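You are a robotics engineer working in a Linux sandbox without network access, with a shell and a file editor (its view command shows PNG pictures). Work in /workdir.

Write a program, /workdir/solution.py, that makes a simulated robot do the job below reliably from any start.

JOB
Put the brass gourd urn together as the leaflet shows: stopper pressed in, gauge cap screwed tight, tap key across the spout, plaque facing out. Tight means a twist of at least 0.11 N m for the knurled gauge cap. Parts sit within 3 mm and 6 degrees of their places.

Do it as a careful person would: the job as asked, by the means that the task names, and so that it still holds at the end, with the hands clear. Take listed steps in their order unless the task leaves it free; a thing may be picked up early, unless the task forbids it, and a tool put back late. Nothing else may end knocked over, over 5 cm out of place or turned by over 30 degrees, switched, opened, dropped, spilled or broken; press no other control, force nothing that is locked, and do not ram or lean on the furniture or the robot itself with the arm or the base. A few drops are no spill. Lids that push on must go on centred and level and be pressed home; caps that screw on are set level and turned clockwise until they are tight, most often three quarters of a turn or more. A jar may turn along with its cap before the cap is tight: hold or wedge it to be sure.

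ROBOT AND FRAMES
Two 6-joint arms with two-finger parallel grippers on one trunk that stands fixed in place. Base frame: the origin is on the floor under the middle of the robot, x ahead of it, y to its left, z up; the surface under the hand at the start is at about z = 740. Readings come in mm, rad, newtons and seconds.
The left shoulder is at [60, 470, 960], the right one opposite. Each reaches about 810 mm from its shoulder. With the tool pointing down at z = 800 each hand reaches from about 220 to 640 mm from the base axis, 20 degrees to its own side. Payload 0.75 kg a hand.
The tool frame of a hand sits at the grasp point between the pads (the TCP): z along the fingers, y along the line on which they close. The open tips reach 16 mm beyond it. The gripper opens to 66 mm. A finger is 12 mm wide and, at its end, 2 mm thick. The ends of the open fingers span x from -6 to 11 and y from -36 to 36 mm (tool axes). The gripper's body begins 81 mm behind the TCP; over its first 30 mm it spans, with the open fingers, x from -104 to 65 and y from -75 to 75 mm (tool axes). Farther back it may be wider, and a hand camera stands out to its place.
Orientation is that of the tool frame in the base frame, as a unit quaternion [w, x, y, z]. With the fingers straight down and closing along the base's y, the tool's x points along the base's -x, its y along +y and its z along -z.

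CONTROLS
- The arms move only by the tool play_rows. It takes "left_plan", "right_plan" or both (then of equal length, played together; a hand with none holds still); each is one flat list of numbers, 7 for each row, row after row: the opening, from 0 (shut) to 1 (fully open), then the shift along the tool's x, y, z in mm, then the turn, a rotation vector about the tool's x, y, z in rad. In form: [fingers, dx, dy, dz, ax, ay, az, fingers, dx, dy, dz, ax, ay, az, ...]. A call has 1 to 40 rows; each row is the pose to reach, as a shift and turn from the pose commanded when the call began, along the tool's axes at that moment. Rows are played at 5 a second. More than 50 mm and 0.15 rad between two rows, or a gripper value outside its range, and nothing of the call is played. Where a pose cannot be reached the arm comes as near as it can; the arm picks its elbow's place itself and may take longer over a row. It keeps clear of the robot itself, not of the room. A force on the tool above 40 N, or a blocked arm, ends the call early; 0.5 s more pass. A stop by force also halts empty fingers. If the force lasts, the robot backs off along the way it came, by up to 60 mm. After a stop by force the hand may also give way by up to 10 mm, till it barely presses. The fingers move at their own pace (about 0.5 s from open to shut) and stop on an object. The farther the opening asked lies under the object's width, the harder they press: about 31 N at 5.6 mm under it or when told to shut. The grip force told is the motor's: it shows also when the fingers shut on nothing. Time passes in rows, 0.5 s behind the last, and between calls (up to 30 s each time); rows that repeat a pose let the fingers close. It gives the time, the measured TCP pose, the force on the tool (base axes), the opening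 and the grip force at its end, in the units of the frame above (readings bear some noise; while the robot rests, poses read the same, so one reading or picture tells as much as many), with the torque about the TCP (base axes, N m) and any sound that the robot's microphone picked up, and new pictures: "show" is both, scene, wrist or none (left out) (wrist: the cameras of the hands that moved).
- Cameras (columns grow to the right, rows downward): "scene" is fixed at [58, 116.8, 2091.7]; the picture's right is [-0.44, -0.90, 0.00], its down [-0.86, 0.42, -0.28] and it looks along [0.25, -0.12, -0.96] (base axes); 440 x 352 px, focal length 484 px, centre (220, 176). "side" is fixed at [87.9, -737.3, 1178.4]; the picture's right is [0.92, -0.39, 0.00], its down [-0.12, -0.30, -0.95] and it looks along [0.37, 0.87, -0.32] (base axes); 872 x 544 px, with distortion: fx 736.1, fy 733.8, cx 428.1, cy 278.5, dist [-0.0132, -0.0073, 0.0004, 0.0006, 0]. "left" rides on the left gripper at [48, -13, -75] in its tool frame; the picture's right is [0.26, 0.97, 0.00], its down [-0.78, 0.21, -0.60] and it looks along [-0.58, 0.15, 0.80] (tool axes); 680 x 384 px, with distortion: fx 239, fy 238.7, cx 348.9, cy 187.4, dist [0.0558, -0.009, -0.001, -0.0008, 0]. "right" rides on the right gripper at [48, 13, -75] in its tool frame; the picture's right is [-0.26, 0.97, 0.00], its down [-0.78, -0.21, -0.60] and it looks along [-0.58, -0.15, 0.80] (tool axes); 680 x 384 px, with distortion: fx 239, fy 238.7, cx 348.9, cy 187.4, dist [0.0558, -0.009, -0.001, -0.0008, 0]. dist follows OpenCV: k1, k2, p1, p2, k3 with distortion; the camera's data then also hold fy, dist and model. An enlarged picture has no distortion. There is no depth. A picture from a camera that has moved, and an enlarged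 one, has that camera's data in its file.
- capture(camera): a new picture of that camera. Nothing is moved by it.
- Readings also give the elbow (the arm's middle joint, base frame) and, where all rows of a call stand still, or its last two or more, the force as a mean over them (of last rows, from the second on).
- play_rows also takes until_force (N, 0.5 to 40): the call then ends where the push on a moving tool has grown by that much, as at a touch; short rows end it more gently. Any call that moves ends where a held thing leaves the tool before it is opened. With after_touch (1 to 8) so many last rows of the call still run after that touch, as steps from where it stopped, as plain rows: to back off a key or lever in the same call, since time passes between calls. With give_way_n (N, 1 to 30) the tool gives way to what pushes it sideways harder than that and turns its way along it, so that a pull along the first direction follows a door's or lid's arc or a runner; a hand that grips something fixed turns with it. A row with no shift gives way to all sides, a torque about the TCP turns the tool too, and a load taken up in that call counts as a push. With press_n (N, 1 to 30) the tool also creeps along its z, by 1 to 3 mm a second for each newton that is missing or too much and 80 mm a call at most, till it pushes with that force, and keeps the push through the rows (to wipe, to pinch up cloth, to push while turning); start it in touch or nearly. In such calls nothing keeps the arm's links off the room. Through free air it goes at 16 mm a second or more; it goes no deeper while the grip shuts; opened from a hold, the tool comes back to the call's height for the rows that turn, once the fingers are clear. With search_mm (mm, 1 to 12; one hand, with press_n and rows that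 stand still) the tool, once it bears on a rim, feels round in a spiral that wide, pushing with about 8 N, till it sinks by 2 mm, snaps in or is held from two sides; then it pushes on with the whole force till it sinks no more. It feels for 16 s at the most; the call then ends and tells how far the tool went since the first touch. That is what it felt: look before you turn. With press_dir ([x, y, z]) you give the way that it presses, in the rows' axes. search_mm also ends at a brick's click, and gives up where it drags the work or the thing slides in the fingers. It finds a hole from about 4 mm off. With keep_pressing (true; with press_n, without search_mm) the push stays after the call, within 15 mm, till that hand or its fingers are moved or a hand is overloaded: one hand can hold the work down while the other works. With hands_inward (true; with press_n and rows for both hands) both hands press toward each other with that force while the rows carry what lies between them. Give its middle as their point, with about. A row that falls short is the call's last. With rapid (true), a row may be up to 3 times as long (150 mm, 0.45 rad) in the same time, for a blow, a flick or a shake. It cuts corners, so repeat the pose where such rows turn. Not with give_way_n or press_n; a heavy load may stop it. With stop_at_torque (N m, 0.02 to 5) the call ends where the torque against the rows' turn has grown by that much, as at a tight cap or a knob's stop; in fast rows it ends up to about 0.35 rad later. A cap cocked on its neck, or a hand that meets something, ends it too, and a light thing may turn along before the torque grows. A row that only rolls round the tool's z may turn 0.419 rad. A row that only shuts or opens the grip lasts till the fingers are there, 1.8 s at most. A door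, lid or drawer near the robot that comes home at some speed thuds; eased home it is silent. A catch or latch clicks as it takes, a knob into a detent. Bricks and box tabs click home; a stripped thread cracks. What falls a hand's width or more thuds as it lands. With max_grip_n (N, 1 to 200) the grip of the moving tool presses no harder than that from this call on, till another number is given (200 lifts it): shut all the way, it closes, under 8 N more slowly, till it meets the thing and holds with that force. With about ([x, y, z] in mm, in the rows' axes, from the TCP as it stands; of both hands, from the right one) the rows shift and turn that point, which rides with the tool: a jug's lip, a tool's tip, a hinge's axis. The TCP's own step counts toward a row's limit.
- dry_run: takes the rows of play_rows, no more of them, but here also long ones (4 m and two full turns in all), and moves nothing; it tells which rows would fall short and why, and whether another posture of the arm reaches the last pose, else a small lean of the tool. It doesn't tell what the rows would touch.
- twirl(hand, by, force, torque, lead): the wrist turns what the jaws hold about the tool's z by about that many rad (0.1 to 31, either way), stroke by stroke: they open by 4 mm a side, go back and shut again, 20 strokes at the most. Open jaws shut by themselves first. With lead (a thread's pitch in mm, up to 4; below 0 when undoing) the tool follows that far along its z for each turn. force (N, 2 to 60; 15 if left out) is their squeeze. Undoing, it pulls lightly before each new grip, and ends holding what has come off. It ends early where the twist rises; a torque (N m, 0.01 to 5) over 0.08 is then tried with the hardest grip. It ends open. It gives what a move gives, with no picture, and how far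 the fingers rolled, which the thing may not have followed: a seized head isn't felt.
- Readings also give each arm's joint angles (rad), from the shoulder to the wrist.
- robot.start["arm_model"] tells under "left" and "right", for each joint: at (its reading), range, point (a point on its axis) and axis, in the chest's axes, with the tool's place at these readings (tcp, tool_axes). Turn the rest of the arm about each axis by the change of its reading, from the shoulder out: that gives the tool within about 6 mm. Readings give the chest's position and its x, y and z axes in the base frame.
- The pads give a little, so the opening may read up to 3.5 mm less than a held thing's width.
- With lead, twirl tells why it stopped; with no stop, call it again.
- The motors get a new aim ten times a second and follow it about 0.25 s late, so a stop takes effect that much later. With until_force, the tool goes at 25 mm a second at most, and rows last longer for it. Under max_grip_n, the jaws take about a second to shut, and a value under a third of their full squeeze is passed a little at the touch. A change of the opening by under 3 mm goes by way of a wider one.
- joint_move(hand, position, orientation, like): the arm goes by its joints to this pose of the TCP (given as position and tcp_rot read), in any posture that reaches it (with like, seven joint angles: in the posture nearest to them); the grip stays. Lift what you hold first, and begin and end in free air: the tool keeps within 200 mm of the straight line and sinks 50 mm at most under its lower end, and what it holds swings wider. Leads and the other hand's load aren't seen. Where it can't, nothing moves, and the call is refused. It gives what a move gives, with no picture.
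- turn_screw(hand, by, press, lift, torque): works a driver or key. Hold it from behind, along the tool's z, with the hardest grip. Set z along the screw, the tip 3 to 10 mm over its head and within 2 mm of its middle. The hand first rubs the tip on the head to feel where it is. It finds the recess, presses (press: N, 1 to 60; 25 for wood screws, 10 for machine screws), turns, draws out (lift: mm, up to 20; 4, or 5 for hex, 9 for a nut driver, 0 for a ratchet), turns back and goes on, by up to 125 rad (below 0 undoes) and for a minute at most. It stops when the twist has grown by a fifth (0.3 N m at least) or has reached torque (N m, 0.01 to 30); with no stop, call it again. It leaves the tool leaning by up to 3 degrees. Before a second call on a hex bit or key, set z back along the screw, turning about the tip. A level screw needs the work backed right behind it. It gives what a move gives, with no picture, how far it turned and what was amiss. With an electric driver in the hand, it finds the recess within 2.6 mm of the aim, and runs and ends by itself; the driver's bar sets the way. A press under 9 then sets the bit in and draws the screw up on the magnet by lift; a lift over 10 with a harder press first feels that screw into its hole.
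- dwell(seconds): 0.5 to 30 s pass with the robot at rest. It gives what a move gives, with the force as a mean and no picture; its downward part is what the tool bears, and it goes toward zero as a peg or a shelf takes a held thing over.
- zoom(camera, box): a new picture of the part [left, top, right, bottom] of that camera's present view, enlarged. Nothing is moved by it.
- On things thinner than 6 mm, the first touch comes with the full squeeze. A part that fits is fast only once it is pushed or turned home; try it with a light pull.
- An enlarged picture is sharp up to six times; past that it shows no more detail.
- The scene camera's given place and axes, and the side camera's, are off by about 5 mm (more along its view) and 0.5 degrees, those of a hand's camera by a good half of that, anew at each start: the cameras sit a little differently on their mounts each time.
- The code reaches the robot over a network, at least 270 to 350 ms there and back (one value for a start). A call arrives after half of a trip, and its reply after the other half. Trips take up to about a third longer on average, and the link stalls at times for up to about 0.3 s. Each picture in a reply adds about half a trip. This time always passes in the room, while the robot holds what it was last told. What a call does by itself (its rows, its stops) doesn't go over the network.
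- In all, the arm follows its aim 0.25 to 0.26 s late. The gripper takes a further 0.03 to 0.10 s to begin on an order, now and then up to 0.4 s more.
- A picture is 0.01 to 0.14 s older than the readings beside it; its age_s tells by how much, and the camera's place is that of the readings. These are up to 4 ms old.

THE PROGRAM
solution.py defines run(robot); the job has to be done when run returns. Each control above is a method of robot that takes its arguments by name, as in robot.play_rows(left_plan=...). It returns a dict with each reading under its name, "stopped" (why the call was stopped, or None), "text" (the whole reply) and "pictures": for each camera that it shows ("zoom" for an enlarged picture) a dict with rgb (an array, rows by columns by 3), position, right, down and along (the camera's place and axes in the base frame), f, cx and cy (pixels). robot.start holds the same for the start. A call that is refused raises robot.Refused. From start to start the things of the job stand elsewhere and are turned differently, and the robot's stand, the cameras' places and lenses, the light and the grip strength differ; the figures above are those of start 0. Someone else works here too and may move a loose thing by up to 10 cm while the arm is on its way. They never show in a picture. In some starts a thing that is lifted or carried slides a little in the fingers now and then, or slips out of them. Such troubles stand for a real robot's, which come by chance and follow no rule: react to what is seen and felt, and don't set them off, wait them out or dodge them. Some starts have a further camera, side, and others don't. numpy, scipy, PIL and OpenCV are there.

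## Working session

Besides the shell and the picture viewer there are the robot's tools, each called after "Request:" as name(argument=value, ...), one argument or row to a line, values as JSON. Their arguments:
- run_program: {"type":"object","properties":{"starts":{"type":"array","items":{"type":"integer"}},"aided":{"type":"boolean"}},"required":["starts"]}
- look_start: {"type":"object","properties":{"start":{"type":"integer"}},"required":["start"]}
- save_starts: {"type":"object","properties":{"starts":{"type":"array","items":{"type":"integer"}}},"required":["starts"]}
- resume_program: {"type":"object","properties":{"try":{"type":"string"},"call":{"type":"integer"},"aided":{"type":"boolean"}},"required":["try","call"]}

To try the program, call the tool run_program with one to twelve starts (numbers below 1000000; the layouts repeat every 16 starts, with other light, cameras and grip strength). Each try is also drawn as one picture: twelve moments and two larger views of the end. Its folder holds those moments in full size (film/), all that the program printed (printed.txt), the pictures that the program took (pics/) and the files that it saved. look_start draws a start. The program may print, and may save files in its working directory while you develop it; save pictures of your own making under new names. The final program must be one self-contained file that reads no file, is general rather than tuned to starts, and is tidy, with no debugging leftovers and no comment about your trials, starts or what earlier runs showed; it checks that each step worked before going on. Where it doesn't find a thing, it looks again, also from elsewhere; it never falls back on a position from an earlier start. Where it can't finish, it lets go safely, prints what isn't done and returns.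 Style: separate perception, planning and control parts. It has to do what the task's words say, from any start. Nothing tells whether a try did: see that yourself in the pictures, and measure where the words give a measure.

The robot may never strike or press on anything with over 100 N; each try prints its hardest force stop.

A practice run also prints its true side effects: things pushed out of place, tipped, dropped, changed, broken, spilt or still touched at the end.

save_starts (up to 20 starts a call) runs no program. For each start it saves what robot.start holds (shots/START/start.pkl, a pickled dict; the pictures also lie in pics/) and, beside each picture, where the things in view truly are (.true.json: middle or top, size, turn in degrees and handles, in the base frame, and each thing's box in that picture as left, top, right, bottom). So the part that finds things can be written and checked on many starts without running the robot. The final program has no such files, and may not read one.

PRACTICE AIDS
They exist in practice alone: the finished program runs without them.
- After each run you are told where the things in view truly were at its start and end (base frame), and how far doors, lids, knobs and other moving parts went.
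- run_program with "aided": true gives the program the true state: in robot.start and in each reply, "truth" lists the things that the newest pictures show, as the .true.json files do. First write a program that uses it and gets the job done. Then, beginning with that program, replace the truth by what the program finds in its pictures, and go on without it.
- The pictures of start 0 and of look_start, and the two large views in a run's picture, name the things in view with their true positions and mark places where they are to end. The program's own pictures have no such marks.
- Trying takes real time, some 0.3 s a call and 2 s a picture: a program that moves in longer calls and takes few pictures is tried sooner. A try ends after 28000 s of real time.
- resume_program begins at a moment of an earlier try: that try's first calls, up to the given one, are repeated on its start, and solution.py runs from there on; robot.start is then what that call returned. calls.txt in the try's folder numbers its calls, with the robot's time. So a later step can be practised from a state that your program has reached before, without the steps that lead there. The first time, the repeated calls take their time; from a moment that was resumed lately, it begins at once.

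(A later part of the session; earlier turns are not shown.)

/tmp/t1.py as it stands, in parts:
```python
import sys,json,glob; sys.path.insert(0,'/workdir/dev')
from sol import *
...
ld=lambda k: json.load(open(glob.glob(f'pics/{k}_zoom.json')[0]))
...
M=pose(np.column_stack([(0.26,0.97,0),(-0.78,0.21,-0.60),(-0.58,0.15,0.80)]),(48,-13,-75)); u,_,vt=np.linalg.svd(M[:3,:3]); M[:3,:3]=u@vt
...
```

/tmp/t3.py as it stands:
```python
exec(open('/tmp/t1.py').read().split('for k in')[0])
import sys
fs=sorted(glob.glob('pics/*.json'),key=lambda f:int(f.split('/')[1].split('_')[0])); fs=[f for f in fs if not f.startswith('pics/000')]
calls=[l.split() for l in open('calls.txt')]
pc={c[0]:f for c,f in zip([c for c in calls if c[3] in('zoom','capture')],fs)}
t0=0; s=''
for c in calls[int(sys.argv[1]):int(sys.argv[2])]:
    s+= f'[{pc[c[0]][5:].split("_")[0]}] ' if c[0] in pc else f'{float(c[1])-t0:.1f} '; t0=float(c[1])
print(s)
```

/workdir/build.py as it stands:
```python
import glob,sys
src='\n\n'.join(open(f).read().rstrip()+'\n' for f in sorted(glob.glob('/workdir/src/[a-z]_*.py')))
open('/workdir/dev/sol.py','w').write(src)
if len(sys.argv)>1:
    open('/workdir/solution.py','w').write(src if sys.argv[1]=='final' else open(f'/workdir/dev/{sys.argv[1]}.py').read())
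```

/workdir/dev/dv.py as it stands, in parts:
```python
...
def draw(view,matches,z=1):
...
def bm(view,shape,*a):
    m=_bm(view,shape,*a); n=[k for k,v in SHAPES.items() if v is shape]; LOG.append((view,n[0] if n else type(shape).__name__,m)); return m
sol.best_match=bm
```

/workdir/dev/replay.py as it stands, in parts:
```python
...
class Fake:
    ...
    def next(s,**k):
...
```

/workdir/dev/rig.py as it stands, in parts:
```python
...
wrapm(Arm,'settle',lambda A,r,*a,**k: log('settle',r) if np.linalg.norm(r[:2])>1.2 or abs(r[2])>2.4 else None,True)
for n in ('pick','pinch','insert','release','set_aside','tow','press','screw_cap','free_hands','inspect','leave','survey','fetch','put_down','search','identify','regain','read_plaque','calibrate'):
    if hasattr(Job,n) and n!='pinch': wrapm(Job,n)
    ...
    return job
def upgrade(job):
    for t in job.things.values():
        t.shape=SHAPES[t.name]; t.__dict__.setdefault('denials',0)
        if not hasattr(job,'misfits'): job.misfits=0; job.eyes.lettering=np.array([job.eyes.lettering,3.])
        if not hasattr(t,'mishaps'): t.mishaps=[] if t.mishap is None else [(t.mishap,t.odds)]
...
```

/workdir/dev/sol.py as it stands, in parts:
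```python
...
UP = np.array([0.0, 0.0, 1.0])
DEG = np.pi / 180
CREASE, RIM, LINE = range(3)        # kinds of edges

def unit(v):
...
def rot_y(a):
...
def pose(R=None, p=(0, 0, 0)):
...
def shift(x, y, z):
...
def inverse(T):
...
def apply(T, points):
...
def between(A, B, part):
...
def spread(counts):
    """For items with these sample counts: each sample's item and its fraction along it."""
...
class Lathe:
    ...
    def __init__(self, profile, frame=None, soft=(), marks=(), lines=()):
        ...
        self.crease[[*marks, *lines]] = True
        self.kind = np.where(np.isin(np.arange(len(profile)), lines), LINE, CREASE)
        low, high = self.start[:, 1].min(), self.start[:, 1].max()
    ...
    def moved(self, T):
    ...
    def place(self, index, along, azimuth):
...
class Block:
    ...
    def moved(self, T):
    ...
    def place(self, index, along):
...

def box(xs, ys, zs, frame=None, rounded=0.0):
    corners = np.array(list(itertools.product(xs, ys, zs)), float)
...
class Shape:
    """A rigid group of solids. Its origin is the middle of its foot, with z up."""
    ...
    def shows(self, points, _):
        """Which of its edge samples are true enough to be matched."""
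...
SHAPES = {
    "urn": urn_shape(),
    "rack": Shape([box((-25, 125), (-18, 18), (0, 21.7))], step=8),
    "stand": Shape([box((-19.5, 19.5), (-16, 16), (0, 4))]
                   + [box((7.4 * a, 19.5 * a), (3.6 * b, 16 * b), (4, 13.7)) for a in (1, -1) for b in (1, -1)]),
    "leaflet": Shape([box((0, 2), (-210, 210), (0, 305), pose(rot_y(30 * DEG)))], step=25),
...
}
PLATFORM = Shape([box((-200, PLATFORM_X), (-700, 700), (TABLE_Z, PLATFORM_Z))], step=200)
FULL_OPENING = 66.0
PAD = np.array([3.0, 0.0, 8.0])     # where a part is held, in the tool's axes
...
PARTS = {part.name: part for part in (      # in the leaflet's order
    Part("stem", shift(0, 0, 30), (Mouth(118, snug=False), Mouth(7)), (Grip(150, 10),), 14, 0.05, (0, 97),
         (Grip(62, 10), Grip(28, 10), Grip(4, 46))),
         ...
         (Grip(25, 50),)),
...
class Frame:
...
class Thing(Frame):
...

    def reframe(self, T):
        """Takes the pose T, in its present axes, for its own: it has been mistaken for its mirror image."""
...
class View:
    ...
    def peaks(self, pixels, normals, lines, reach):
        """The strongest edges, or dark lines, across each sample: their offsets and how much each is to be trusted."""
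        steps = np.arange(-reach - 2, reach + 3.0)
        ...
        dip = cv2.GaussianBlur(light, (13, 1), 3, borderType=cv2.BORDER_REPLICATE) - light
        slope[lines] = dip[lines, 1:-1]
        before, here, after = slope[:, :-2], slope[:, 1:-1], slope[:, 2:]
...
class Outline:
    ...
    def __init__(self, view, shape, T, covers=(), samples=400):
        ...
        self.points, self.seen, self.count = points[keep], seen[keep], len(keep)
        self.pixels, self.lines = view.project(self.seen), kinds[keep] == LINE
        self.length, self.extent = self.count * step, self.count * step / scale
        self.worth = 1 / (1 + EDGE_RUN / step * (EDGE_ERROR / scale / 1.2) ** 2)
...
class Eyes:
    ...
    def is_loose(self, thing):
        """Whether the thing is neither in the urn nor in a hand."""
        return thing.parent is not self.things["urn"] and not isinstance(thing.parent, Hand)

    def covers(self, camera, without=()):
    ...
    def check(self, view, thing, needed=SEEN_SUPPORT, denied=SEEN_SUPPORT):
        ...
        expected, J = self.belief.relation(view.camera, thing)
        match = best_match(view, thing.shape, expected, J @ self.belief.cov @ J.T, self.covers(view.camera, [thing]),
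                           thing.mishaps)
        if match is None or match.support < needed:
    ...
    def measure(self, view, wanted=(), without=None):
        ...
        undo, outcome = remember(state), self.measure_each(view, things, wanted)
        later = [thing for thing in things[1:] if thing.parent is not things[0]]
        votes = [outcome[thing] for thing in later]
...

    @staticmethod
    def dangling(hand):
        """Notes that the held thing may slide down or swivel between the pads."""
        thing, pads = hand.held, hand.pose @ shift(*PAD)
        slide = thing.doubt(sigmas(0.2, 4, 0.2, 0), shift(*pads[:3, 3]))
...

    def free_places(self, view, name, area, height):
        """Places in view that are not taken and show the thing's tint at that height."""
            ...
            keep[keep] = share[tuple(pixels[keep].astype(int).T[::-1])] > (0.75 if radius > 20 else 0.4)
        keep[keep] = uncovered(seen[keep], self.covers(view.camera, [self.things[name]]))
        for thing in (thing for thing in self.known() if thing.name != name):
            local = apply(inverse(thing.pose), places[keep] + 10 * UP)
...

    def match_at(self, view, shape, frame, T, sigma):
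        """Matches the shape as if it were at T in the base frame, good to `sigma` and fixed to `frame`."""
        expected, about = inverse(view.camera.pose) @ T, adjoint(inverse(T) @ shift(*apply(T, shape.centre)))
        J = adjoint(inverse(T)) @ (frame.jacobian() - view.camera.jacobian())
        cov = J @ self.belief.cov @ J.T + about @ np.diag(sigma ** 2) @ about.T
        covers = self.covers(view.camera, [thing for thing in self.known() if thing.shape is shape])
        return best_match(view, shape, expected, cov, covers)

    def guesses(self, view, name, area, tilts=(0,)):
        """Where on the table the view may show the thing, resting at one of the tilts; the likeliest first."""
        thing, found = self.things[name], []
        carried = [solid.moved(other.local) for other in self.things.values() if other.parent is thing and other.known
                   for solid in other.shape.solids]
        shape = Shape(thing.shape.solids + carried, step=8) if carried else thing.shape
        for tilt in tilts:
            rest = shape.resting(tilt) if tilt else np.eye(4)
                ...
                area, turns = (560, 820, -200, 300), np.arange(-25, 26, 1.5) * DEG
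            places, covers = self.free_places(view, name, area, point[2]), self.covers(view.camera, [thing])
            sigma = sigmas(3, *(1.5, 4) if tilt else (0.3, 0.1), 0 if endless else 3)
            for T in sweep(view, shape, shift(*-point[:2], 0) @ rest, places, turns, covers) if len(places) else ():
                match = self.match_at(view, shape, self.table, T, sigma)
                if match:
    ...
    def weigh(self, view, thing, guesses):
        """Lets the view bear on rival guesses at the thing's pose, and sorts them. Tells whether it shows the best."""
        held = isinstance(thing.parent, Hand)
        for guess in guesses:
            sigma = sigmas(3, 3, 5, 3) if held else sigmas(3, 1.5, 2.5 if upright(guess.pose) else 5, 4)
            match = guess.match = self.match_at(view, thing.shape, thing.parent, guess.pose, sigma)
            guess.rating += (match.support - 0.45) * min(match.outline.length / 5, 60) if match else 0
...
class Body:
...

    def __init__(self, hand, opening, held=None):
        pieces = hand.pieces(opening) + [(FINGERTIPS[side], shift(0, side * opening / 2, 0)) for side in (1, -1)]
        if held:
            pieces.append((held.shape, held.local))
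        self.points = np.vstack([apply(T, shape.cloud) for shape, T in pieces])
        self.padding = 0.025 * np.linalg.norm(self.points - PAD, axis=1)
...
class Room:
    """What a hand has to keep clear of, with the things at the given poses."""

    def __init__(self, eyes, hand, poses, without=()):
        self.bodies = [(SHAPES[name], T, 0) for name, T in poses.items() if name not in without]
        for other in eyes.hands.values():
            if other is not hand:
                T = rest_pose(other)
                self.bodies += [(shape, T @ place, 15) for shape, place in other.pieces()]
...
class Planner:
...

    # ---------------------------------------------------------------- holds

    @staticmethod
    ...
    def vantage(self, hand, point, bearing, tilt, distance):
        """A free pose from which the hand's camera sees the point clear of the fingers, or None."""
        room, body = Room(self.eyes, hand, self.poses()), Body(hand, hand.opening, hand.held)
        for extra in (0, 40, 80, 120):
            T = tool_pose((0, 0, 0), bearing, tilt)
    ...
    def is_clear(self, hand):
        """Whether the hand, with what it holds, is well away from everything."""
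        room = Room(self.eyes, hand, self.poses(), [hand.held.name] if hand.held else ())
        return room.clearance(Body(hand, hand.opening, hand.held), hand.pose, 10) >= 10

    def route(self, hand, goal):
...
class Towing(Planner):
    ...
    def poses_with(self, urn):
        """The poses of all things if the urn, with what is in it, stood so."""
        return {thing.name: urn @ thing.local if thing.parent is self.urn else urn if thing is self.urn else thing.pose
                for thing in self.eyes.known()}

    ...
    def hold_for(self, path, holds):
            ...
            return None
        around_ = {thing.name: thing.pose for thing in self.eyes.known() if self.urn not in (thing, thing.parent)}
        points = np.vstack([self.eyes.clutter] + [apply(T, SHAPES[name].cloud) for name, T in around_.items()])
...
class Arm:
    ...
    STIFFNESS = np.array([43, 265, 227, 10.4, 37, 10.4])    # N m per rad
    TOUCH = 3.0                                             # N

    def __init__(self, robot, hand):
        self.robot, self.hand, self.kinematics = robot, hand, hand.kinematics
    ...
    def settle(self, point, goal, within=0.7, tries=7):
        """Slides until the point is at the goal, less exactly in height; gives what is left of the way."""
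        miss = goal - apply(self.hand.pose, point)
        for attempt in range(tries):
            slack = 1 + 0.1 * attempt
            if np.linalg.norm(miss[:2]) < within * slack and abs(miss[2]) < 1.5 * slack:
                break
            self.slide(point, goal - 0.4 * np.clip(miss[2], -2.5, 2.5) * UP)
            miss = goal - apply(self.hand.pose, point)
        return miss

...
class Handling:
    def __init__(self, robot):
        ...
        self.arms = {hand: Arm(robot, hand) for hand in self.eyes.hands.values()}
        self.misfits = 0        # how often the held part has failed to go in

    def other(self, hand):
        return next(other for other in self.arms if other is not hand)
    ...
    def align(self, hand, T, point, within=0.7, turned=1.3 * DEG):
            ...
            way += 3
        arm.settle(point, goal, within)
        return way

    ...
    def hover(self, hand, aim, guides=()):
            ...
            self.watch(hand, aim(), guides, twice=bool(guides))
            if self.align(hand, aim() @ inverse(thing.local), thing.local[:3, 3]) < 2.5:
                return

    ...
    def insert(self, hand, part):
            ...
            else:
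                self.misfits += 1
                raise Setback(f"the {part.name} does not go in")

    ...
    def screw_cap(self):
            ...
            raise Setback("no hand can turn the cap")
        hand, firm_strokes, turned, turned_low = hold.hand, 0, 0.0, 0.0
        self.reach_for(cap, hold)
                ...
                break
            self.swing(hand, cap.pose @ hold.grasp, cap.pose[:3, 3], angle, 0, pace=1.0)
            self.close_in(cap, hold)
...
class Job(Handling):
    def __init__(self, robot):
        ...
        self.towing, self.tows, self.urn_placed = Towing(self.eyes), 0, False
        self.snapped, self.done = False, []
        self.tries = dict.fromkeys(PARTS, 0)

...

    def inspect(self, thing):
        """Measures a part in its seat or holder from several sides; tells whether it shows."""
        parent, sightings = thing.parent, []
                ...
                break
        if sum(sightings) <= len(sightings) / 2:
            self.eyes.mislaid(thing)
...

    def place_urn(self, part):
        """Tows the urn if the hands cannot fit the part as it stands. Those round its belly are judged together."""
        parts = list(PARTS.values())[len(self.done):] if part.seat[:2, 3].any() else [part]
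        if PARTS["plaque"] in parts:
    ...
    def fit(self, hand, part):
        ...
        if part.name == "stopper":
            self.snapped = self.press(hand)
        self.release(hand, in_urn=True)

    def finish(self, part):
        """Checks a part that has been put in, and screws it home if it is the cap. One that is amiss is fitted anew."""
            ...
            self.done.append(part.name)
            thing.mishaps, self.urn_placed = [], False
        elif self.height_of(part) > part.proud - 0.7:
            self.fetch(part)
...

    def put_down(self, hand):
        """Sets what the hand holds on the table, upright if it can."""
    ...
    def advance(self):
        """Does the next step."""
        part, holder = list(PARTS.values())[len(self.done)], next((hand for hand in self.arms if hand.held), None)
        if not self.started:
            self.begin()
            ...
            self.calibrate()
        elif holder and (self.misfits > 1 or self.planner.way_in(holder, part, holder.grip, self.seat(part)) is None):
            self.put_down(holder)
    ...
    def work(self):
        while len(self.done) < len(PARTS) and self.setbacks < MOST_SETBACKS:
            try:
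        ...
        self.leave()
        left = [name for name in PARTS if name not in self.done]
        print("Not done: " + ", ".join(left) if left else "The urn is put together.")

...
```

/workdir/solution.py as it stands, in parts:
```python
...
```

View /tmp/m.png

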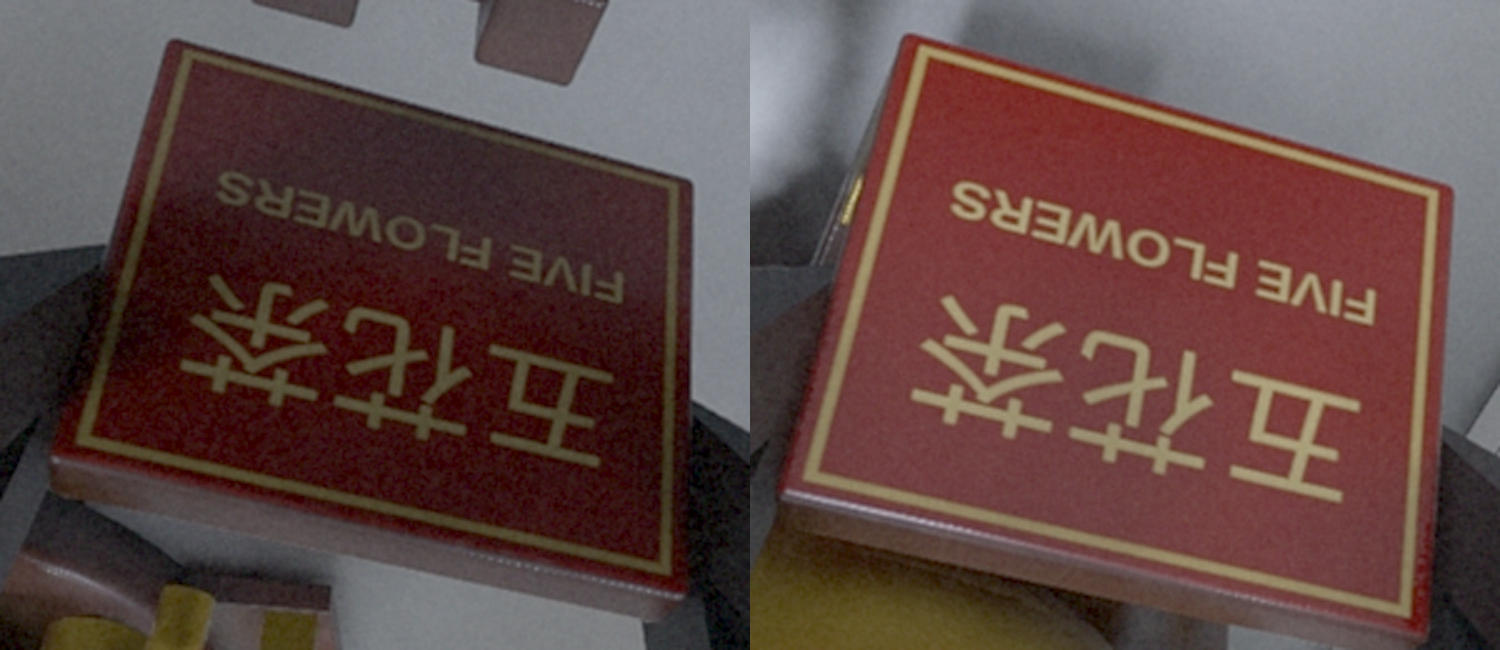

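```bash
cd /workdir && cat > /tmp/e2.py <<'E'
import sys,re; sys.path.insert(0,'/workdir')
from sub import *
sub('a','CREASE, RIM, LINE = range(3)        # kinds of edges','CREASE, RIM, DARK_LINE, BRIGHT_LINE = range(4)      # kinds of edges')
sub('a','lines), LINE, CREASE)','lines), DARK_LINE, CREASE)')
sub('a','''def box(xs, ys, zs''','''class Border(Block):
    """A bright line printed through the given corners, on a face with that outward normal."""

    def __init__(self, corners, normal):
        super().__init__(np.vstack([corners, np.subtract(corners, normal)]))
        self.normal, self.printed = np.array(normal, float), np.maximum(self.a, self.b) < len(corners)

    def pick(self, eye, step):
        sharp = step < 2.5 * unit(eye - self.centre) @ self.normal      # from afar it merges with the outline
        index, along = spread(np.where(self.printed & sharp, np.round(self.length / step), 0).astype(int))
        return (index, along), np.full(len(index), BRIGHT_LINE)


def box(xs, ys, zs''')
sub('b','''PLATFORM = Shape''','''LETTERED_PLAQUE = Shape(SHAPES["plaque"].solids
                        + [Border([(x, -3, z) for x in (-23.0, 23.0) for z in (1.8, 41.9)], (0, -1, 0))])
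PLATFORM = Shape''')
sub('e','''        """The strongest edges, or dark lines, across each sample: their offsets and how much each is to be trusted."""''','''        """The strongest edges across each sample, or dark (1) or bright (-1) lines: their offsets
        and how much each is to be trusted."""''')
sub('e','''        slope[lines] = dip[lines, 1:-1]''','''        slope = np.where(lines[:, None], lines[:, None] * dip[:, 1:-1], slope)''')
sub('e','''        self.pixels, self.lines = view.project(self.seen), kinds[keep] == LINE
''','''        self.pixels, self.lines = view.project(self.seen), 1 * (kinds[keep] == DARK_LINE) - (kinds[keep] == BRIGHT_LINE)
''')
E
python /tmp/e2.py; python build.py; cd runs/044_start208; cat > /tmp/t4.py <<'E'
exec(open('/tmp/t1.py').read().split('for k in')[0])
import dv
ims=[]
G=tool_pose((0,0,31),np.pi/2,28*DEG); L=inverse(G); sh=LETTERED_PLAQUE
for k in (971,974,980,989,1008,1022,1040,1052,1056,1076,1086,1096,1106):
    p=ld(k); p['rgb']=cv2.imread(f'pics/{k}_zoom.png')[...,::-1].copy()
    v=View(p,None); out=[]
    covers=[(FINGERS[s],inverse(M)@shift(0,s*24.5,0)) for s in(1,-1)]
    ms=[]
    for a in range(-30,31,6):
        E=inverse(M)@shift(*PAD)@pose(rot_y(a*DEG))@shift(*-PAD)@L
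        m=best_match(v,sh,E,np.diag(sigmas(4,4,4,4)**2),covers)
        if m: ms.append(m)
    ms.sort(key=lambda m:-m.support); seen=[]
    for m in ms:
        T=M@m.pose; t=np.arctan2(-T[0,2],-T[2,2])/DEG
        if all(abs(t-a)>1.5 or np.linalg.norm(b-T[:3,3])>1.2 for a,b in seen): seen.append((t,T[:3,3])); out.append(f'{m.support:.2f} t{t:.1f} foot{T[:3,3].round(1)}')
    m=ms[0]; o=Outline(v,sh,m.pose,covers); off,tr=v.peaks(o.pixels,o.normals,o.lines,4); r=off[np.arange(o.count),(tr*np.exp(-.5*(off/2)**2)).argmax(1)]
    res=[]
    for line in(0,-1):
      for ax,sg in((0,1),(0,-1),(2,1),(2,-1)):
        c=o.points-sh.centre; sel=(o.lines==line)&(sg*c[:,ax]>(22.9 if ax==0 else 20))&(np.abs(c[:,2-ax])<18)&(c[:,1]<0)
        res.append(np.median(r[sel]/o.across[sel,ax]*sg) if sel.sum()>3 else np.nan)
    print(k,' | '.join(out[:3]),np.array(res),f'{.1*1000/v.focal:.2f}'); ims.append(dv.draw(v,[('p',ms[0])]))
for k,i in enumerate(ims): cv2.imwrite(f'/tmp/i{k}.png',i[...,::-1])
E
python /tmp/t4.py
```

```text
971 0.83 t28.5 foot[17.7  0.5 39. ] | 0.61 t-5.9 foot[ 3.4  1.6 38.2] | 0.59 t29.4 foot[16.5  2.3 43.8] [ 0.17  0.13  0.09 -0.2  -0.06 -0.05 -0.02  0.11] 0.21
974 0.78 t29.0 foot[18.   0.5 39.2] | 0.59 t-2.3 foot[ 5.1  0.6 40.5] | 0.56 t2.7 foot[16.   1.7 40.7] [ 0.    0.06 -0.01 -1.14  0.01  0.01 -0.01  0.02] 0.25
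980 0.83 t28.9 foot[18.   0.6 39.1] | 0.55 t7.0 foot[14.5 -0.6 47.1] | 0.55 t-2.7 foot[ 5.3  0.7 39.6] [-0.02  0.05 -0.02 -0.29  0.01 -0.04 -0.02  0.09] 0.21
989 0.78 t29.8 foot[18.3  0.6 38.9] | 0.64 t-5.8 foot[ 4.2  1.8 36.9] | 0.56 t7.3 foot[14.4  1.1 49.1] [-0.04  0.09 -0.04 -1.14  0.04 -0.05  0.01  0.05] 0.25
1008 0.78 t30.7 foot[18.6  0.6 38.7] | 0.64 t-5.8 foot[ 4.8  1.9 35.2] | 0.54 t8.5 foot[14.5  0.9 48.1] [-0.04  0.07 -0.06 -1.13  0.03 -0.04  0.02  0.05] 0.25
1022 0.77 t30.8 foot[18.6  0.7 38.6] | 0.63 t-5.8 foot[ 4.7  1.9 35.4] | 0.53 t6.8 foot[14.9  1.3 47.1] [-0.07  0.06 -0.06 -1.14  0.03 -0.04  0.02  0.06] 0.25
1040 0.86 t32.1 foot[19.1  0.7 38.1] | 0.69 t-3.3 foot[-10.2  -1.1  51.6] | 0.57 t37.2 foot[20.   0.7 35.8] [-0.05  0.02 -0.08 -0.12  0.02 -0.05  0.02  0.16] 0.23
1052 0.79 t32.3 foot[19.2  0.7 38.1] | 0.54 t7.1 foot[16.1 -0.1 44.4] | 0.51 t17.9 foot[17.1  0.1 42.8] [-0.03  0.09 -0.09 -1.17  0.03 -0.04  0.03  0.07] 0.24
1056 0.78 t33.3 foot[19.5  0.7 37.8] | 0.55 t38.2 foot[20.4  0.6 35.3] | 0.54 t7.3 foot[16.2  1.7 44.5] [-0.07  0.03 -0.1  -1.08  0.03 -0.03  0.03  0.09] 0.26
1076 0.82 t33.2 foot[19.5  0.7 37.6] | 0.60 t2.1 foot[ 5.7  1.5 42.3] | 0.58 t38.0 foot[20.5  0.7 35.1] [-0.04  0.02 -0.1  -0.13  0.   -0.04  0.02  0.15] 0.24
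1086 0.81 t33.1 foot[19.6  0.7 37.7] | 0.61 t-2.4 foot[-8.4 -1.7 49.6] | 0.58 t-2.5 foot[-7.1 -1.7 47.3] [-0.01  0.1  -0.25 -0.14  0.04 -0.06  0.06  0.15] 0.22
1096 0.81 t33.3 foot[19.6  0.7 37.6] | 0.71 t-1.7 foot[-9.8 -1.1 52.6] | 0.59 t-2.5 foot[-6.9 -1.7 47.1] [-0.02  0.08 -0.25 -0.27  0.02 -0.06  0.03  0.11] 0.22
1106 0.85 t33.2 foot[19.5  0.6 37.7] | 0.56 t36.5 foot[20.3  0.6 35.7] | 0.55 t43.3 foot[19.8  1.4 39.6] [ 0.    0.06 -0.02 -0.18 -0.01 -0.06 -0.01  0.19] 0.20
```

```bash
cd /workdir; python m.py 2 /tmp/i{0,7,9,12}.png
```

```text
(no output)
```

View /tmp/m.png

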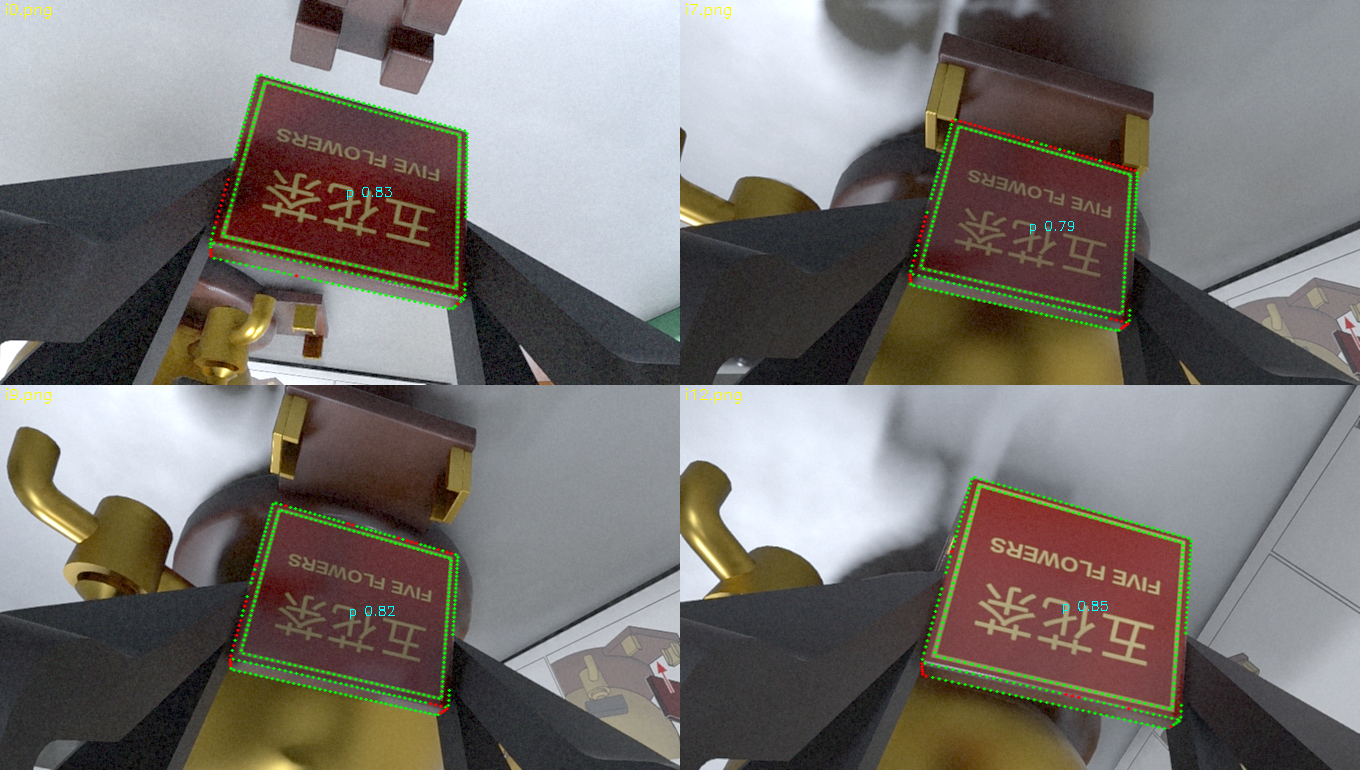

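```bash
cd /workdir && cat > /tmp/e3.py <<'E'
import sys,re; sys.path.insert(0,'/workdir')
from sub import *
# ---- frames that ride on others
sub('d','''    def reframe(self, T):''','''    def on(self, other):
        """Whether it is the other thing, or moves along with it."""
        return self is other or isinstance(self.parent, Thing) and self.parent.on(other)

    def reframe(self, T):''')
sub('f','''        return thing.parent is not self.things["urn"] and not isinstance(thing.parent, Hand)
''','''        parent = thing.parent
        if isinstance(parent, Thing):
            return parent.name != "urn" and self.is_loose(parent)
        return not isinstance(parent, Hand)

    def laden(self, thing):
        """The thing's shape together with all that is in or on it."""
        riders = [other for other in self.things.values() if other is not thing and other.known and other.on(thing)]
        solids = [solid.moved(inverse(thing.pose) @ rider.pose) for rider in riders for solid in rider.shape.solids]
        return Shape(thing.shape.solids + solids, thing.shape.round, step=8) if riders else thing.shape

    def drawing(self, thing):
        """The shape by which the thing is measured."""
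        return LETTERED_PLAQUE if thing.name == "plaque" and self.lettering[0] > 0.5 else thing.shape
''')
sub('f','''        match = best_match(view, thing.shape, expected, J @ self.belief.cov @ J.T, self.covers(view.camera, [thing]),
                           thing.mishaps)''','''        match = best_match(view, self.drawing(thing), expected, J @ self.belief.cov @ J.T,
                           self.covers(view.camera, [thing]), thing.mishaps)''')
sub('f','if thing.parent is not things[0]]','if not thing.on(things[0])]')
between('f','    def match_at(self','        expected, about','''    def match_at(self, view, shape, frame, T, sigma, covers):
        """Matches the shape as if it were at T in the base frame, good to `sigma` and fixed to `frame`."""
''')
sub('f','''        covers = self.covers(view.camera, [thing for thing in self.known() if thing.shape is shape])
        return best_match''','''        return best_match''')
between('f','        thing, found = self.things[name], []','        for tilt in tilts:','''        thing, found = self.things[name], []
        shape, covers = self.laden(thing), self.covers_of(view, thing)
''')
sub('f','places, covers = self.free_places(view, name, area, point[2]), self.covers(view.camera, [thing])','places = self.free_places(view, name, area, point[2])')
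sub('f','self.match_at(view, shape, self.table, T, sigma)','self.match_at(view, shape, self.table, T, sigma, covers)')
sub('f','''        held = isinstance(thing.parent, Hand)
''','''        held, covers = isinstance(thing.parent, Hand), self.covers_of(view, thing)
''')
sub('f','self.match_at(view, thing.shape, thing.parent, guess.pose, sigma)','self.match_at(view, self.drawing(thing), thing.parent, guess.pose, sigma, covers)')
sub('f','''    def free_places(self''','''    def covers_of(self, view, thing):
        """All that may hide the thing, wherever it is with what it carries."""
        return self.covers(view.camera, [other for other in self.known() if other.on(thing)])

    def free_places(self''')
sub('f','''        keep[keep] = uncovered(seen[keep], self.covers(view.camera, [self.things[name]]))
        for thing in (thing for thing in self.known() if thing.name != name):''','''        keep[keep] = uncovered(seen[keep], self.covers_of(view, self.things[name]))
        for thing in (thing for thing in self.known() if not thing.on(self.things[name])):''')
# ---- planning
sub('g','''    def __init__(self, hand, opening, held=None):
        pieces = hand.pieces(opening) + [(FINGERTIPS[side], shift(0, side * opening / 2, 0)) for side in (1, -1)]
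        if held:
            pieces.append((held.shape, held.local))
''','''    def __init__(self, hand, opening, load=()):
        pieces = hand.pieces(opening) + [(FINGERTIPS[side], shift(0, side * opening / 2, 0)) for side in (1, -1)]
        pieces += load
''')
sub('g','''    """What a hand has to keep clear of, with the things at the given poses."""

    def __init__(self, eyes, hand, poses, without=()):
        self.bodies = [(SHAPES[name], T, 0) for name, T in poses.items() if name not in without]
''','''    """What a hand has to keep clear of, with the things at the given poses."""

    def __init__(self, eyes, hand, poses, without=()):
        if "dome" in without and eyes.things["stopper"].on(eyes.things["dome"]):
            without = [*without, "stopper"]
        self.bodies = [(SHAPES[name], T, 0) for name, T in poses.items() if name not in without]
''')
sub('g','''    # ---------------------------------------------------------------- holds
''','''    def setting(self, hand):
        """The room for the hand as things are, and the hand with what it holds."""
        load = [(self.eyes.laden(hand.held), hand.held.local)] if hand.held else []
        return Room(self.eyes, hand, self.poses(), [hand.held.name] if load else ()), Body(hand, hand.opening, load)

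    # ---------------------------------------------------------------- holds
''')
sub('g','''        room, body = Room(self.eyes, hand, self.poses()), Body(hand, hand.opening, hand.held)
''','''        room, body = self.setting(hand)
''')
sub('g','''        room = Room(self.eyes, hand, self.poses(), [hand.held.name] if hand.held else ())
        return room.clearance(Body(hand, hand.opening, hand.held), hand.pose, 10) >= 10
''','''        room, body = self.setting(hand)
        return room.clearance(body, hand.pose, 10) >= 10

    def would_touch(self, hand, T):
        """Whether the gripper, shut on what it holds, would itself meet something on its short way to T."""
        room, body = self.setting(hand)[0], bare_hand(hand, hand.grip.width)
        return any(room.clearance(body, between(hand.pose, T, part), 5) < -3 for part in (0.5, 1))
''')
sub('g','''        room = Room(self.eyes, hand, self.poses(), [hand.held.name] if hand.held else ())
        body, ends = Body(hand, hand.opening, hand.held), (hand.pose, goal)
''','''        (room, body), ends = self.setting(hand), (hand.pose, goal)
''')
sub('g','''        return {thing.name: urn @ thing.local if thing.parent is self.urn else urn if thing is self.urn else thing.pose
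                for thing in self.eyes.known()}''','''        move = urn @ inverse(self.urn.pose)
        return {thing.name: move @ thing.pose if thing.on(self.urn) else thing.pose for thing in self.eyes.known()}''')
sub('g','if self.urn not in (thing, thing.parent)}','if not thing.on(self.urn)}')
# ---- control
sub('h','''        """Slides until the point is at the goal, less exactly in height; gives what is left of the way."""
        miss = goal - apply(self.hand.pose, point)
        for attempt in range(tries):
            slack = 1 + 0.1 * attempt
            if np.linalg.norm(miss[:2]) < within * slack and abs(miss[2]) < 1.5 * slack:
                break
            self.slide(point, goal - 0.4 * np.clip(miss[2], -2.5, 2.5) * UP)
            miss = goal - apply(self.hand.pose, point)
        return miss''','''        """Slides until the point is at the goal, less exactly in height, or the tool seems blocked.
        Gives what is left of the way."""
        miss, stalls = goal - apply(self.hand.pose, point), 0
        for attempt in range(tries):
            slack = 1 + 0.1 * attempt
            if np.linalg.norm(miss[:2]) < within * slack and abs(miss[2]) < 1.5 * slack or stalls == 2:
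                break
            went = self.slide(point, goal - 0.4 * np.clip(miss[2], -2.5, 2.5) * UP)
            miss = goal - apply(self.hand.pose, point)
            stalls += not went and np.linalg.norm(miss) > self.BLOCKED
        return miss''')
sub('h','''    TOUCH = 3.0                                             # N
''','''    TOUCH = 3.0                                             # N
    BLOCKED = 7.0                                           # mm short of a goal: more than friction explains
''')
sub('i','''        arm.settle(point, goal, within)
        return way''','''        if np.linalg.norm(arm.settle(point, goal, within)) > arm.BLOCKED:
            raise Setback(f"the {hand.name} hand is held up")
        return way''')
sub('i','''    @staticmethod
    def overhang(thing, T):
        """How far the thing rises above the pads of a tool at T."""
        off = thing.cloud() - apply(T, PAD)''','''    def overhang(self, thing, T):
        """How far the thing, with what it carries, rises above the pads of a tool at T."""
        off = apply(thing.pose, self.eyes.laden(thing).cloud) - apply(T, PAD)''')
sub('i','''            if self.align(hand, aim() @ inverse(thing.local), thing.local[:3, 3]) < 2.5:
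                return''','''            T = aim() @ inverse(thing.local)
            if self.planner.would_touch(hand, T):
                self.misfit(thing, "sits askew in the fingers")
            if self.align(hand, T, thing.local[:3, 3]) < 2.5:
                return

    def misfit(self, thing, how):
        self.misfits, thing.doubts = self.misfits + 1, thing.doubts + 1
        raise Setback(f"the {thing.name} {how}")''')
sub('i','''                self.misfits += 1
                raise Setback(f"the {part.name} does not go in")''','''                self.misfit(thing, "does not go in")''')
sub('i','''        self.misfits = 0        # how often the held part has failed to go in
''','''        self.misfits = 0        # how often the held part has failed to go in
        self.screwed = 0.0      # mm of thread that the cap has been turned through since it was set on
''')
between('i','        hand, firm_strokes, turned, turned_low','            self.swing(hand, cap.pose @ hold.grasp','''        hand, firm_strokes, screwed_low = hold.hand, 0, 0.0
        self.reach_for(cap, hold)
        while True:
            self.pinch(cap, hold, CAP_GRIP_FORCE)
            angle, twist = self.wring(hold)
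            self.arms[hand].jaws(hold.grip.opening)
            self.eyes.wrung(hand, 3 if twist > FIRM_TWIST else 1)
            if twist > FIRM_TWIST:
                self.see(hand, cap, self.urn, twice=True)
            low = self.height_of(part) < CAP_LOW
            self.screwed -= CAP_LEAD * angle
            screwed_low -= low * CAP_LEAD * angle
            firm_strokes = firm_strokes + 1 if low and twist > FIRM_TWIST else 0
            tight = (firm_strokes >= 3 or screwed_low > 1.7 * CAP_LOW) and self.screwed > part.proud + 0.3
            if tight or not low and self.height_of(part) > part.proud + 1.5 - 0.6 * self.screwed:
                break
''')
# ---- job
sub('j','''        self.snapped, self.done = False, []
''','''        self.snapped, self.reviewed, self.done = False, False, []
''')
sub('j','''    def inspect(self, thing):
        """Measures a part in its seat or holder from several sides; tells whether it shows."""''','''    def inspect(self, thing, presumed=False):
        """Measures a part in its seat or holder from several sides; tells whether it is there.
        Where the looks do not decide that, it is as `presumed`."""''')
sub('j','if sum(sightings) <= len(sightings) / 2:','if 2 * sum(sightings) + presumed <= len(sightings):')
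sub('j','''    def place_urn(self, part):''','''    def parts_left(self):
        return [part for part in PARTS.values() if part.name not in self.done]

    def place_urn(self, part):''')
sub('j','parts = list(PARTS.values())[len(self.done):] if part.seat[:2, 3].any() else [part]','parts = self.parts_left() if part.seat[:2, 3].any() else [part]')
sub('j','''            self.snapped = self.press(hand)
''','''            self.snapped = self.press(hand)
        elif part.name == "cap":
            self.screwed = 0.0
''')
sub('j','''            thing.mishaps, self.urn_placed = [], False
''','''            thing.mishaps, self.urn_placed, self.reviewed = [], False, False
            if part.name == "stopper":
                thing.hand_to(self.things["dome"])
''')
sub('j','''    def put_down(self, hand):''','''    def review(self):
        """Looks once more at the parts that sit loose on the outside: a later step may have disturbed them."""
        for name in [name for name in self.done[:-1] if name in ("dome", "key", "plaque")]:
            thing = self.things[name]
            self.eyes.seat(thing, thing.pose, sure=False)
            if not (self.inspect(thing, presumed=True) and self.seated(PARTS[name])):
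                print(f"The {name} is out of place.")
                self.done.remove(name)
        self.reviewed = True

    def put_down(self, hand):''')
sub('j','''        part, holder = list(PARTS.values())[len(self.done)], next((hand for hand in self.arms if hand.held), None)
''','''        part, holder = next(iter(self.parts_left()), None), next((hand for hand in self.arms if hand.held), None)
''')
sub('j','''        elif holder and (self.misfits''','''        elif part is None:
            self.review()
        elif holder and (self.misfits''')
sub('j','''        while len(self.done) < len(PARTS) and self.setbacks < MOST_SETBACKS:''','''        while (self.parts_left() or not self.reviewed) and self.setbacks < MOST_SETBACKS:''')
sub('j','''        left = [name for name in PARTS if name not in self.done]
        print("Not done: " + ", ".join(left) if left else "The urn is put together.")''','''        left = [part.name for part in self.parts_left()] or ["the last check"] * (not self.reviewed)
        print("Not done: " + ", ".join(left) if left else "The urn is put together.")''')
# ---- dev
sub('/workdir/dev/dv.py',"n=[k for k,v in SHAPES.items() if v is shape];","n=[k for k,v in {**SHAPES,'plaque':LETTERED_PLAQUE if shape is LETTERED_PLAQUE else SHAPES['plaque']}.items() if v is shape];")
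sub('/workdir/dev/rig.py',"'read_plaque','calibrate'):","'read_plaque','calibrate','review'):")
sub('/workdir/dev/rig.py',"def upgrade(job):\n","def upgrade(job):\n    job.__dict__.setdefault('screwed',0.); job.__dict__.setdefault('reviewed',False)\n    if 'stopper' in job.done and job.things['stopper'].parent is job.urn: job.things['stopper'].hand_to(job.things['dome'])\n")
E
python /tmp/e3.py && python build.py t_run && grep -n "Body(\|match_at\|overhang" src/*.py dev/tp*.py dev/replay.py | cut -c1-150; awk 'length>120' dev/sol.py
```

```text
src/f_eyes.py:381:    def match_at(self, view, shape, frame, T, sigma, covers):
src/f_eyes.py:401:                match = self.match_at(view, shape, self.table, T, sigma, covers)
src/f_eyes.py:421:            match = guess.match = self.match_at(view, self.drawing(thing), thing.parent, guess.pose, sigma, covers)
src/g_planning.py:68:    return Body(hand, opening)
src/g_planning.py:131:        return Room(self.eyes, hand, self.poses(), [hand.held.name] if load else ()), Body(hand, hand.opening, load)
src/i_handling.py:88:    def overhang(self, thing, T):
src/i_handling.py:96:        clear = self.overhang(thing, thing.pose @ hold.grasp) + 17
src/i_handling.py:163:        self.lift(hand, self.overhang(thing, hand.pose) + 20)
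src/i_handling.py:276:        self.lift(hand, self.overhang(self.urn, hand.pose) + 25)
```

```bash
cd /workdir && python - <<'E'
import sys; sys.path.insert(0,'/workdir')
from sub import *
sub('i','hand, firm_strokes, screwed_low = hold.hand, 0, 0.0','hand, firm_strokes, screwed_low, before = hold.hand, 0, 0.0, self.screwed')
sub('i','part.proud + 1.5 - 0.6 * self.screwed:','part.proud + 1.5 - 0.6 * (self.screwed - before):')
sub('g','''            without = [*without, "stopper"]''','''            without = [*without, "stopper"]     # it goes along''')
E
python build.py t_run; cd runs/044_start208; grep dwell calls.txt | tr '\n' ' '; python /tmp/t3.py 85 125; python /tmp/t3.py 330 400; cd ../044_start210;  grep dwell calls.txt | tr '\n' ' '
```

```text
348 519.0 s dwell 350 522.7 s dwell 529 887.0 s dwell 530 888.5 s dwell 995 1725.4 s dwell 996 1726.9 s dwell 1045 1815.2 s dwell 1046 1816.6 s dwell 1100 1908.1 s dwell 1101 1909.6 s dwell [106] 1.7 1.3 1.3 1.2 1.3 1.2 1.5 1.6 [116] 1.6 1.3 1.3 [121] 2.9 2.7 [125] [126] 2.5 3.5 [129] [130] 1.9 1.2 1.3 [135] 2.3 [137] 1.9 1.8 [141] [142] 6.5 [144] [145] 2.2 1.3 1.2 [150] [151] 
[374] [375] 6.1 6.9 [378] [379] 1.9 1.7 [382] 2.2 [384] 1.6 1.6 2.5 [389] [390] 2.6 1.4 2.3 1.4 5.9 1.2 [397] [398] [399] [400] [401] [402] [403] [404] [405] [406] [407] 11.1 [409] 8.4 1.1 4.0 [414] 5.4 [416] 26.1 6.7 [420] [421] 2.1 1.2 [424] 2.4 [426] 1.7 1.2 1.8 1.7 1.4 1.6 1.6 1.4 1.6 1.9 1.8 1.9 1.6 2.3 1.4 2.5 5.2 1.1 [446] [447] 
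569 954.5 s dwell 570 955.9 s dwell 
```

```bash
cd /workdir/runs/044_start208; python /tmp/t3.py 490 531; cd ../044_start210;  python /tmp/t3.py 535 571; cd /workdir; python m.py 3 $(for k in 378 384 389 390 409 414 ; do ls runs/044_start208/pics/${k}_zoom.png; done)
```

```text
822.4 1.4 1.6 2.4 [546] [547] [548] [549] 9.2 [551] 2.0 1.2 [554] 1.7 1.5 1.4 1.5 1.4 [560] 2.1 2.4 [563] [564] 11.3 3.0 [568] [569] 1.7 [571] 1.6 1.3 1.2 [575] 1.5 3.0 [578] [579] [580] 1.9 1.5 2.1 
883.5 1.3 1.6 2.8 3.4 3.2 1.8 4.8 [599] 1.8 1.3 1.6 2.8 3.4 3.2 2.0 4.8 [608] 1.8 1.2 1.3 1.6 2.8 3.4 3.2 2.0 4.8 [619] 1.8 1.4 1.2 1.2 1.2 1.4 1.4 2.1 
```

View /tmp/m.png

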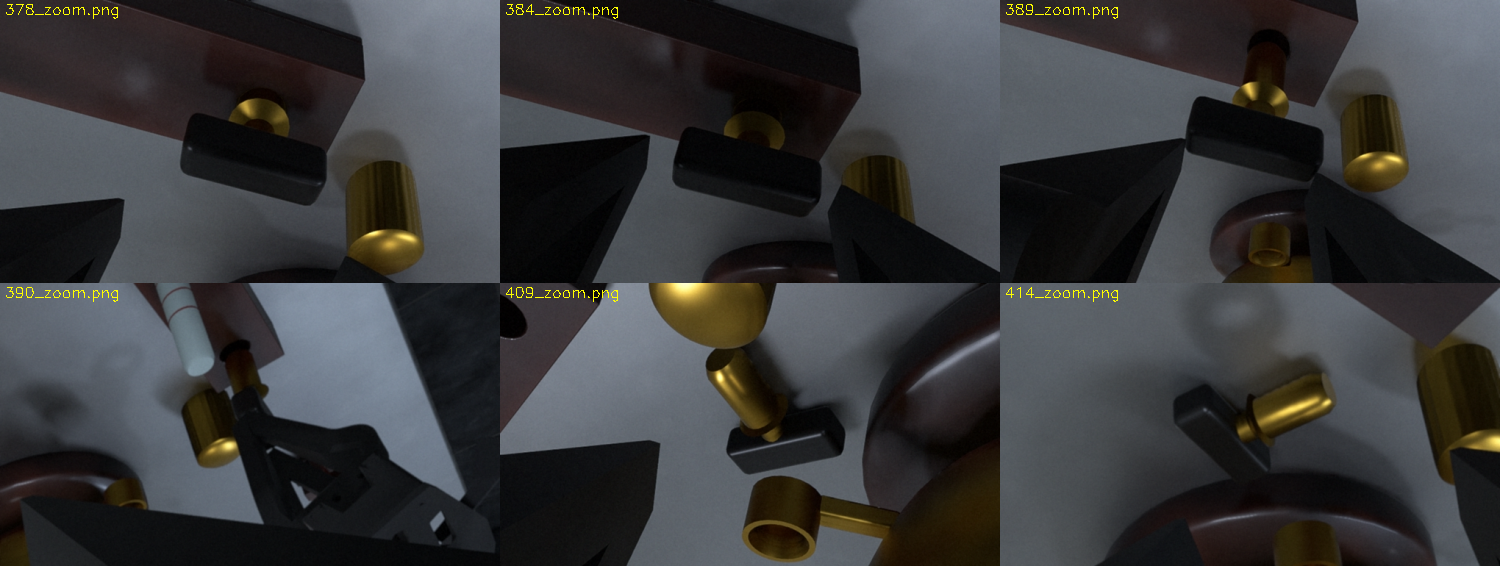

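```bash
cd /workdir; python - <<'E'
import glob,re
for f in sorted(glob.glob('runs/03[6-9]_*/log.txt')+glob.glob('runs/04[0-2]_*/log.txt')):
    out=[];cur=None
    for l in open(f):
        m=re.match(r'\s*(\d+)\s+pick (\w+)',l)
        if m: cur=[m.group(2)[:4]]; out.append(cur)
        m=re.search(r' in\[(.*?)\]',l)
        if m and cur is not None:
            v=[int(x) for x in m.group(1).split()]; d=round((v[0]**2+v[2]**2)**.5*(1 if v[2]>=0 else -1))
            if len(cur)==1 or isinstance(cur[-1],str) or abs(d-cur[-1])>2: cur.append(d)
        if 'held thing left' in l and 'STOPPED' in l and cur: cur.append('DROP')
    o=[c for c in out if 'DROP' in c or any(isinstance(x,int) and abs(x)>4 for x in c)]
    if o: print(f.split('/')[1],' '.join(c[0]+':'+','.join(map(str,c[1:])) for c in o))
E
```

```text
040_start17 key:DROP
040_start20 tube:2,6
040_start28 stem:-1,6 dome:12 tube:-1,-4,8 cap:0,DROP
042_start28 bask:1,DROP plaq:-11
```

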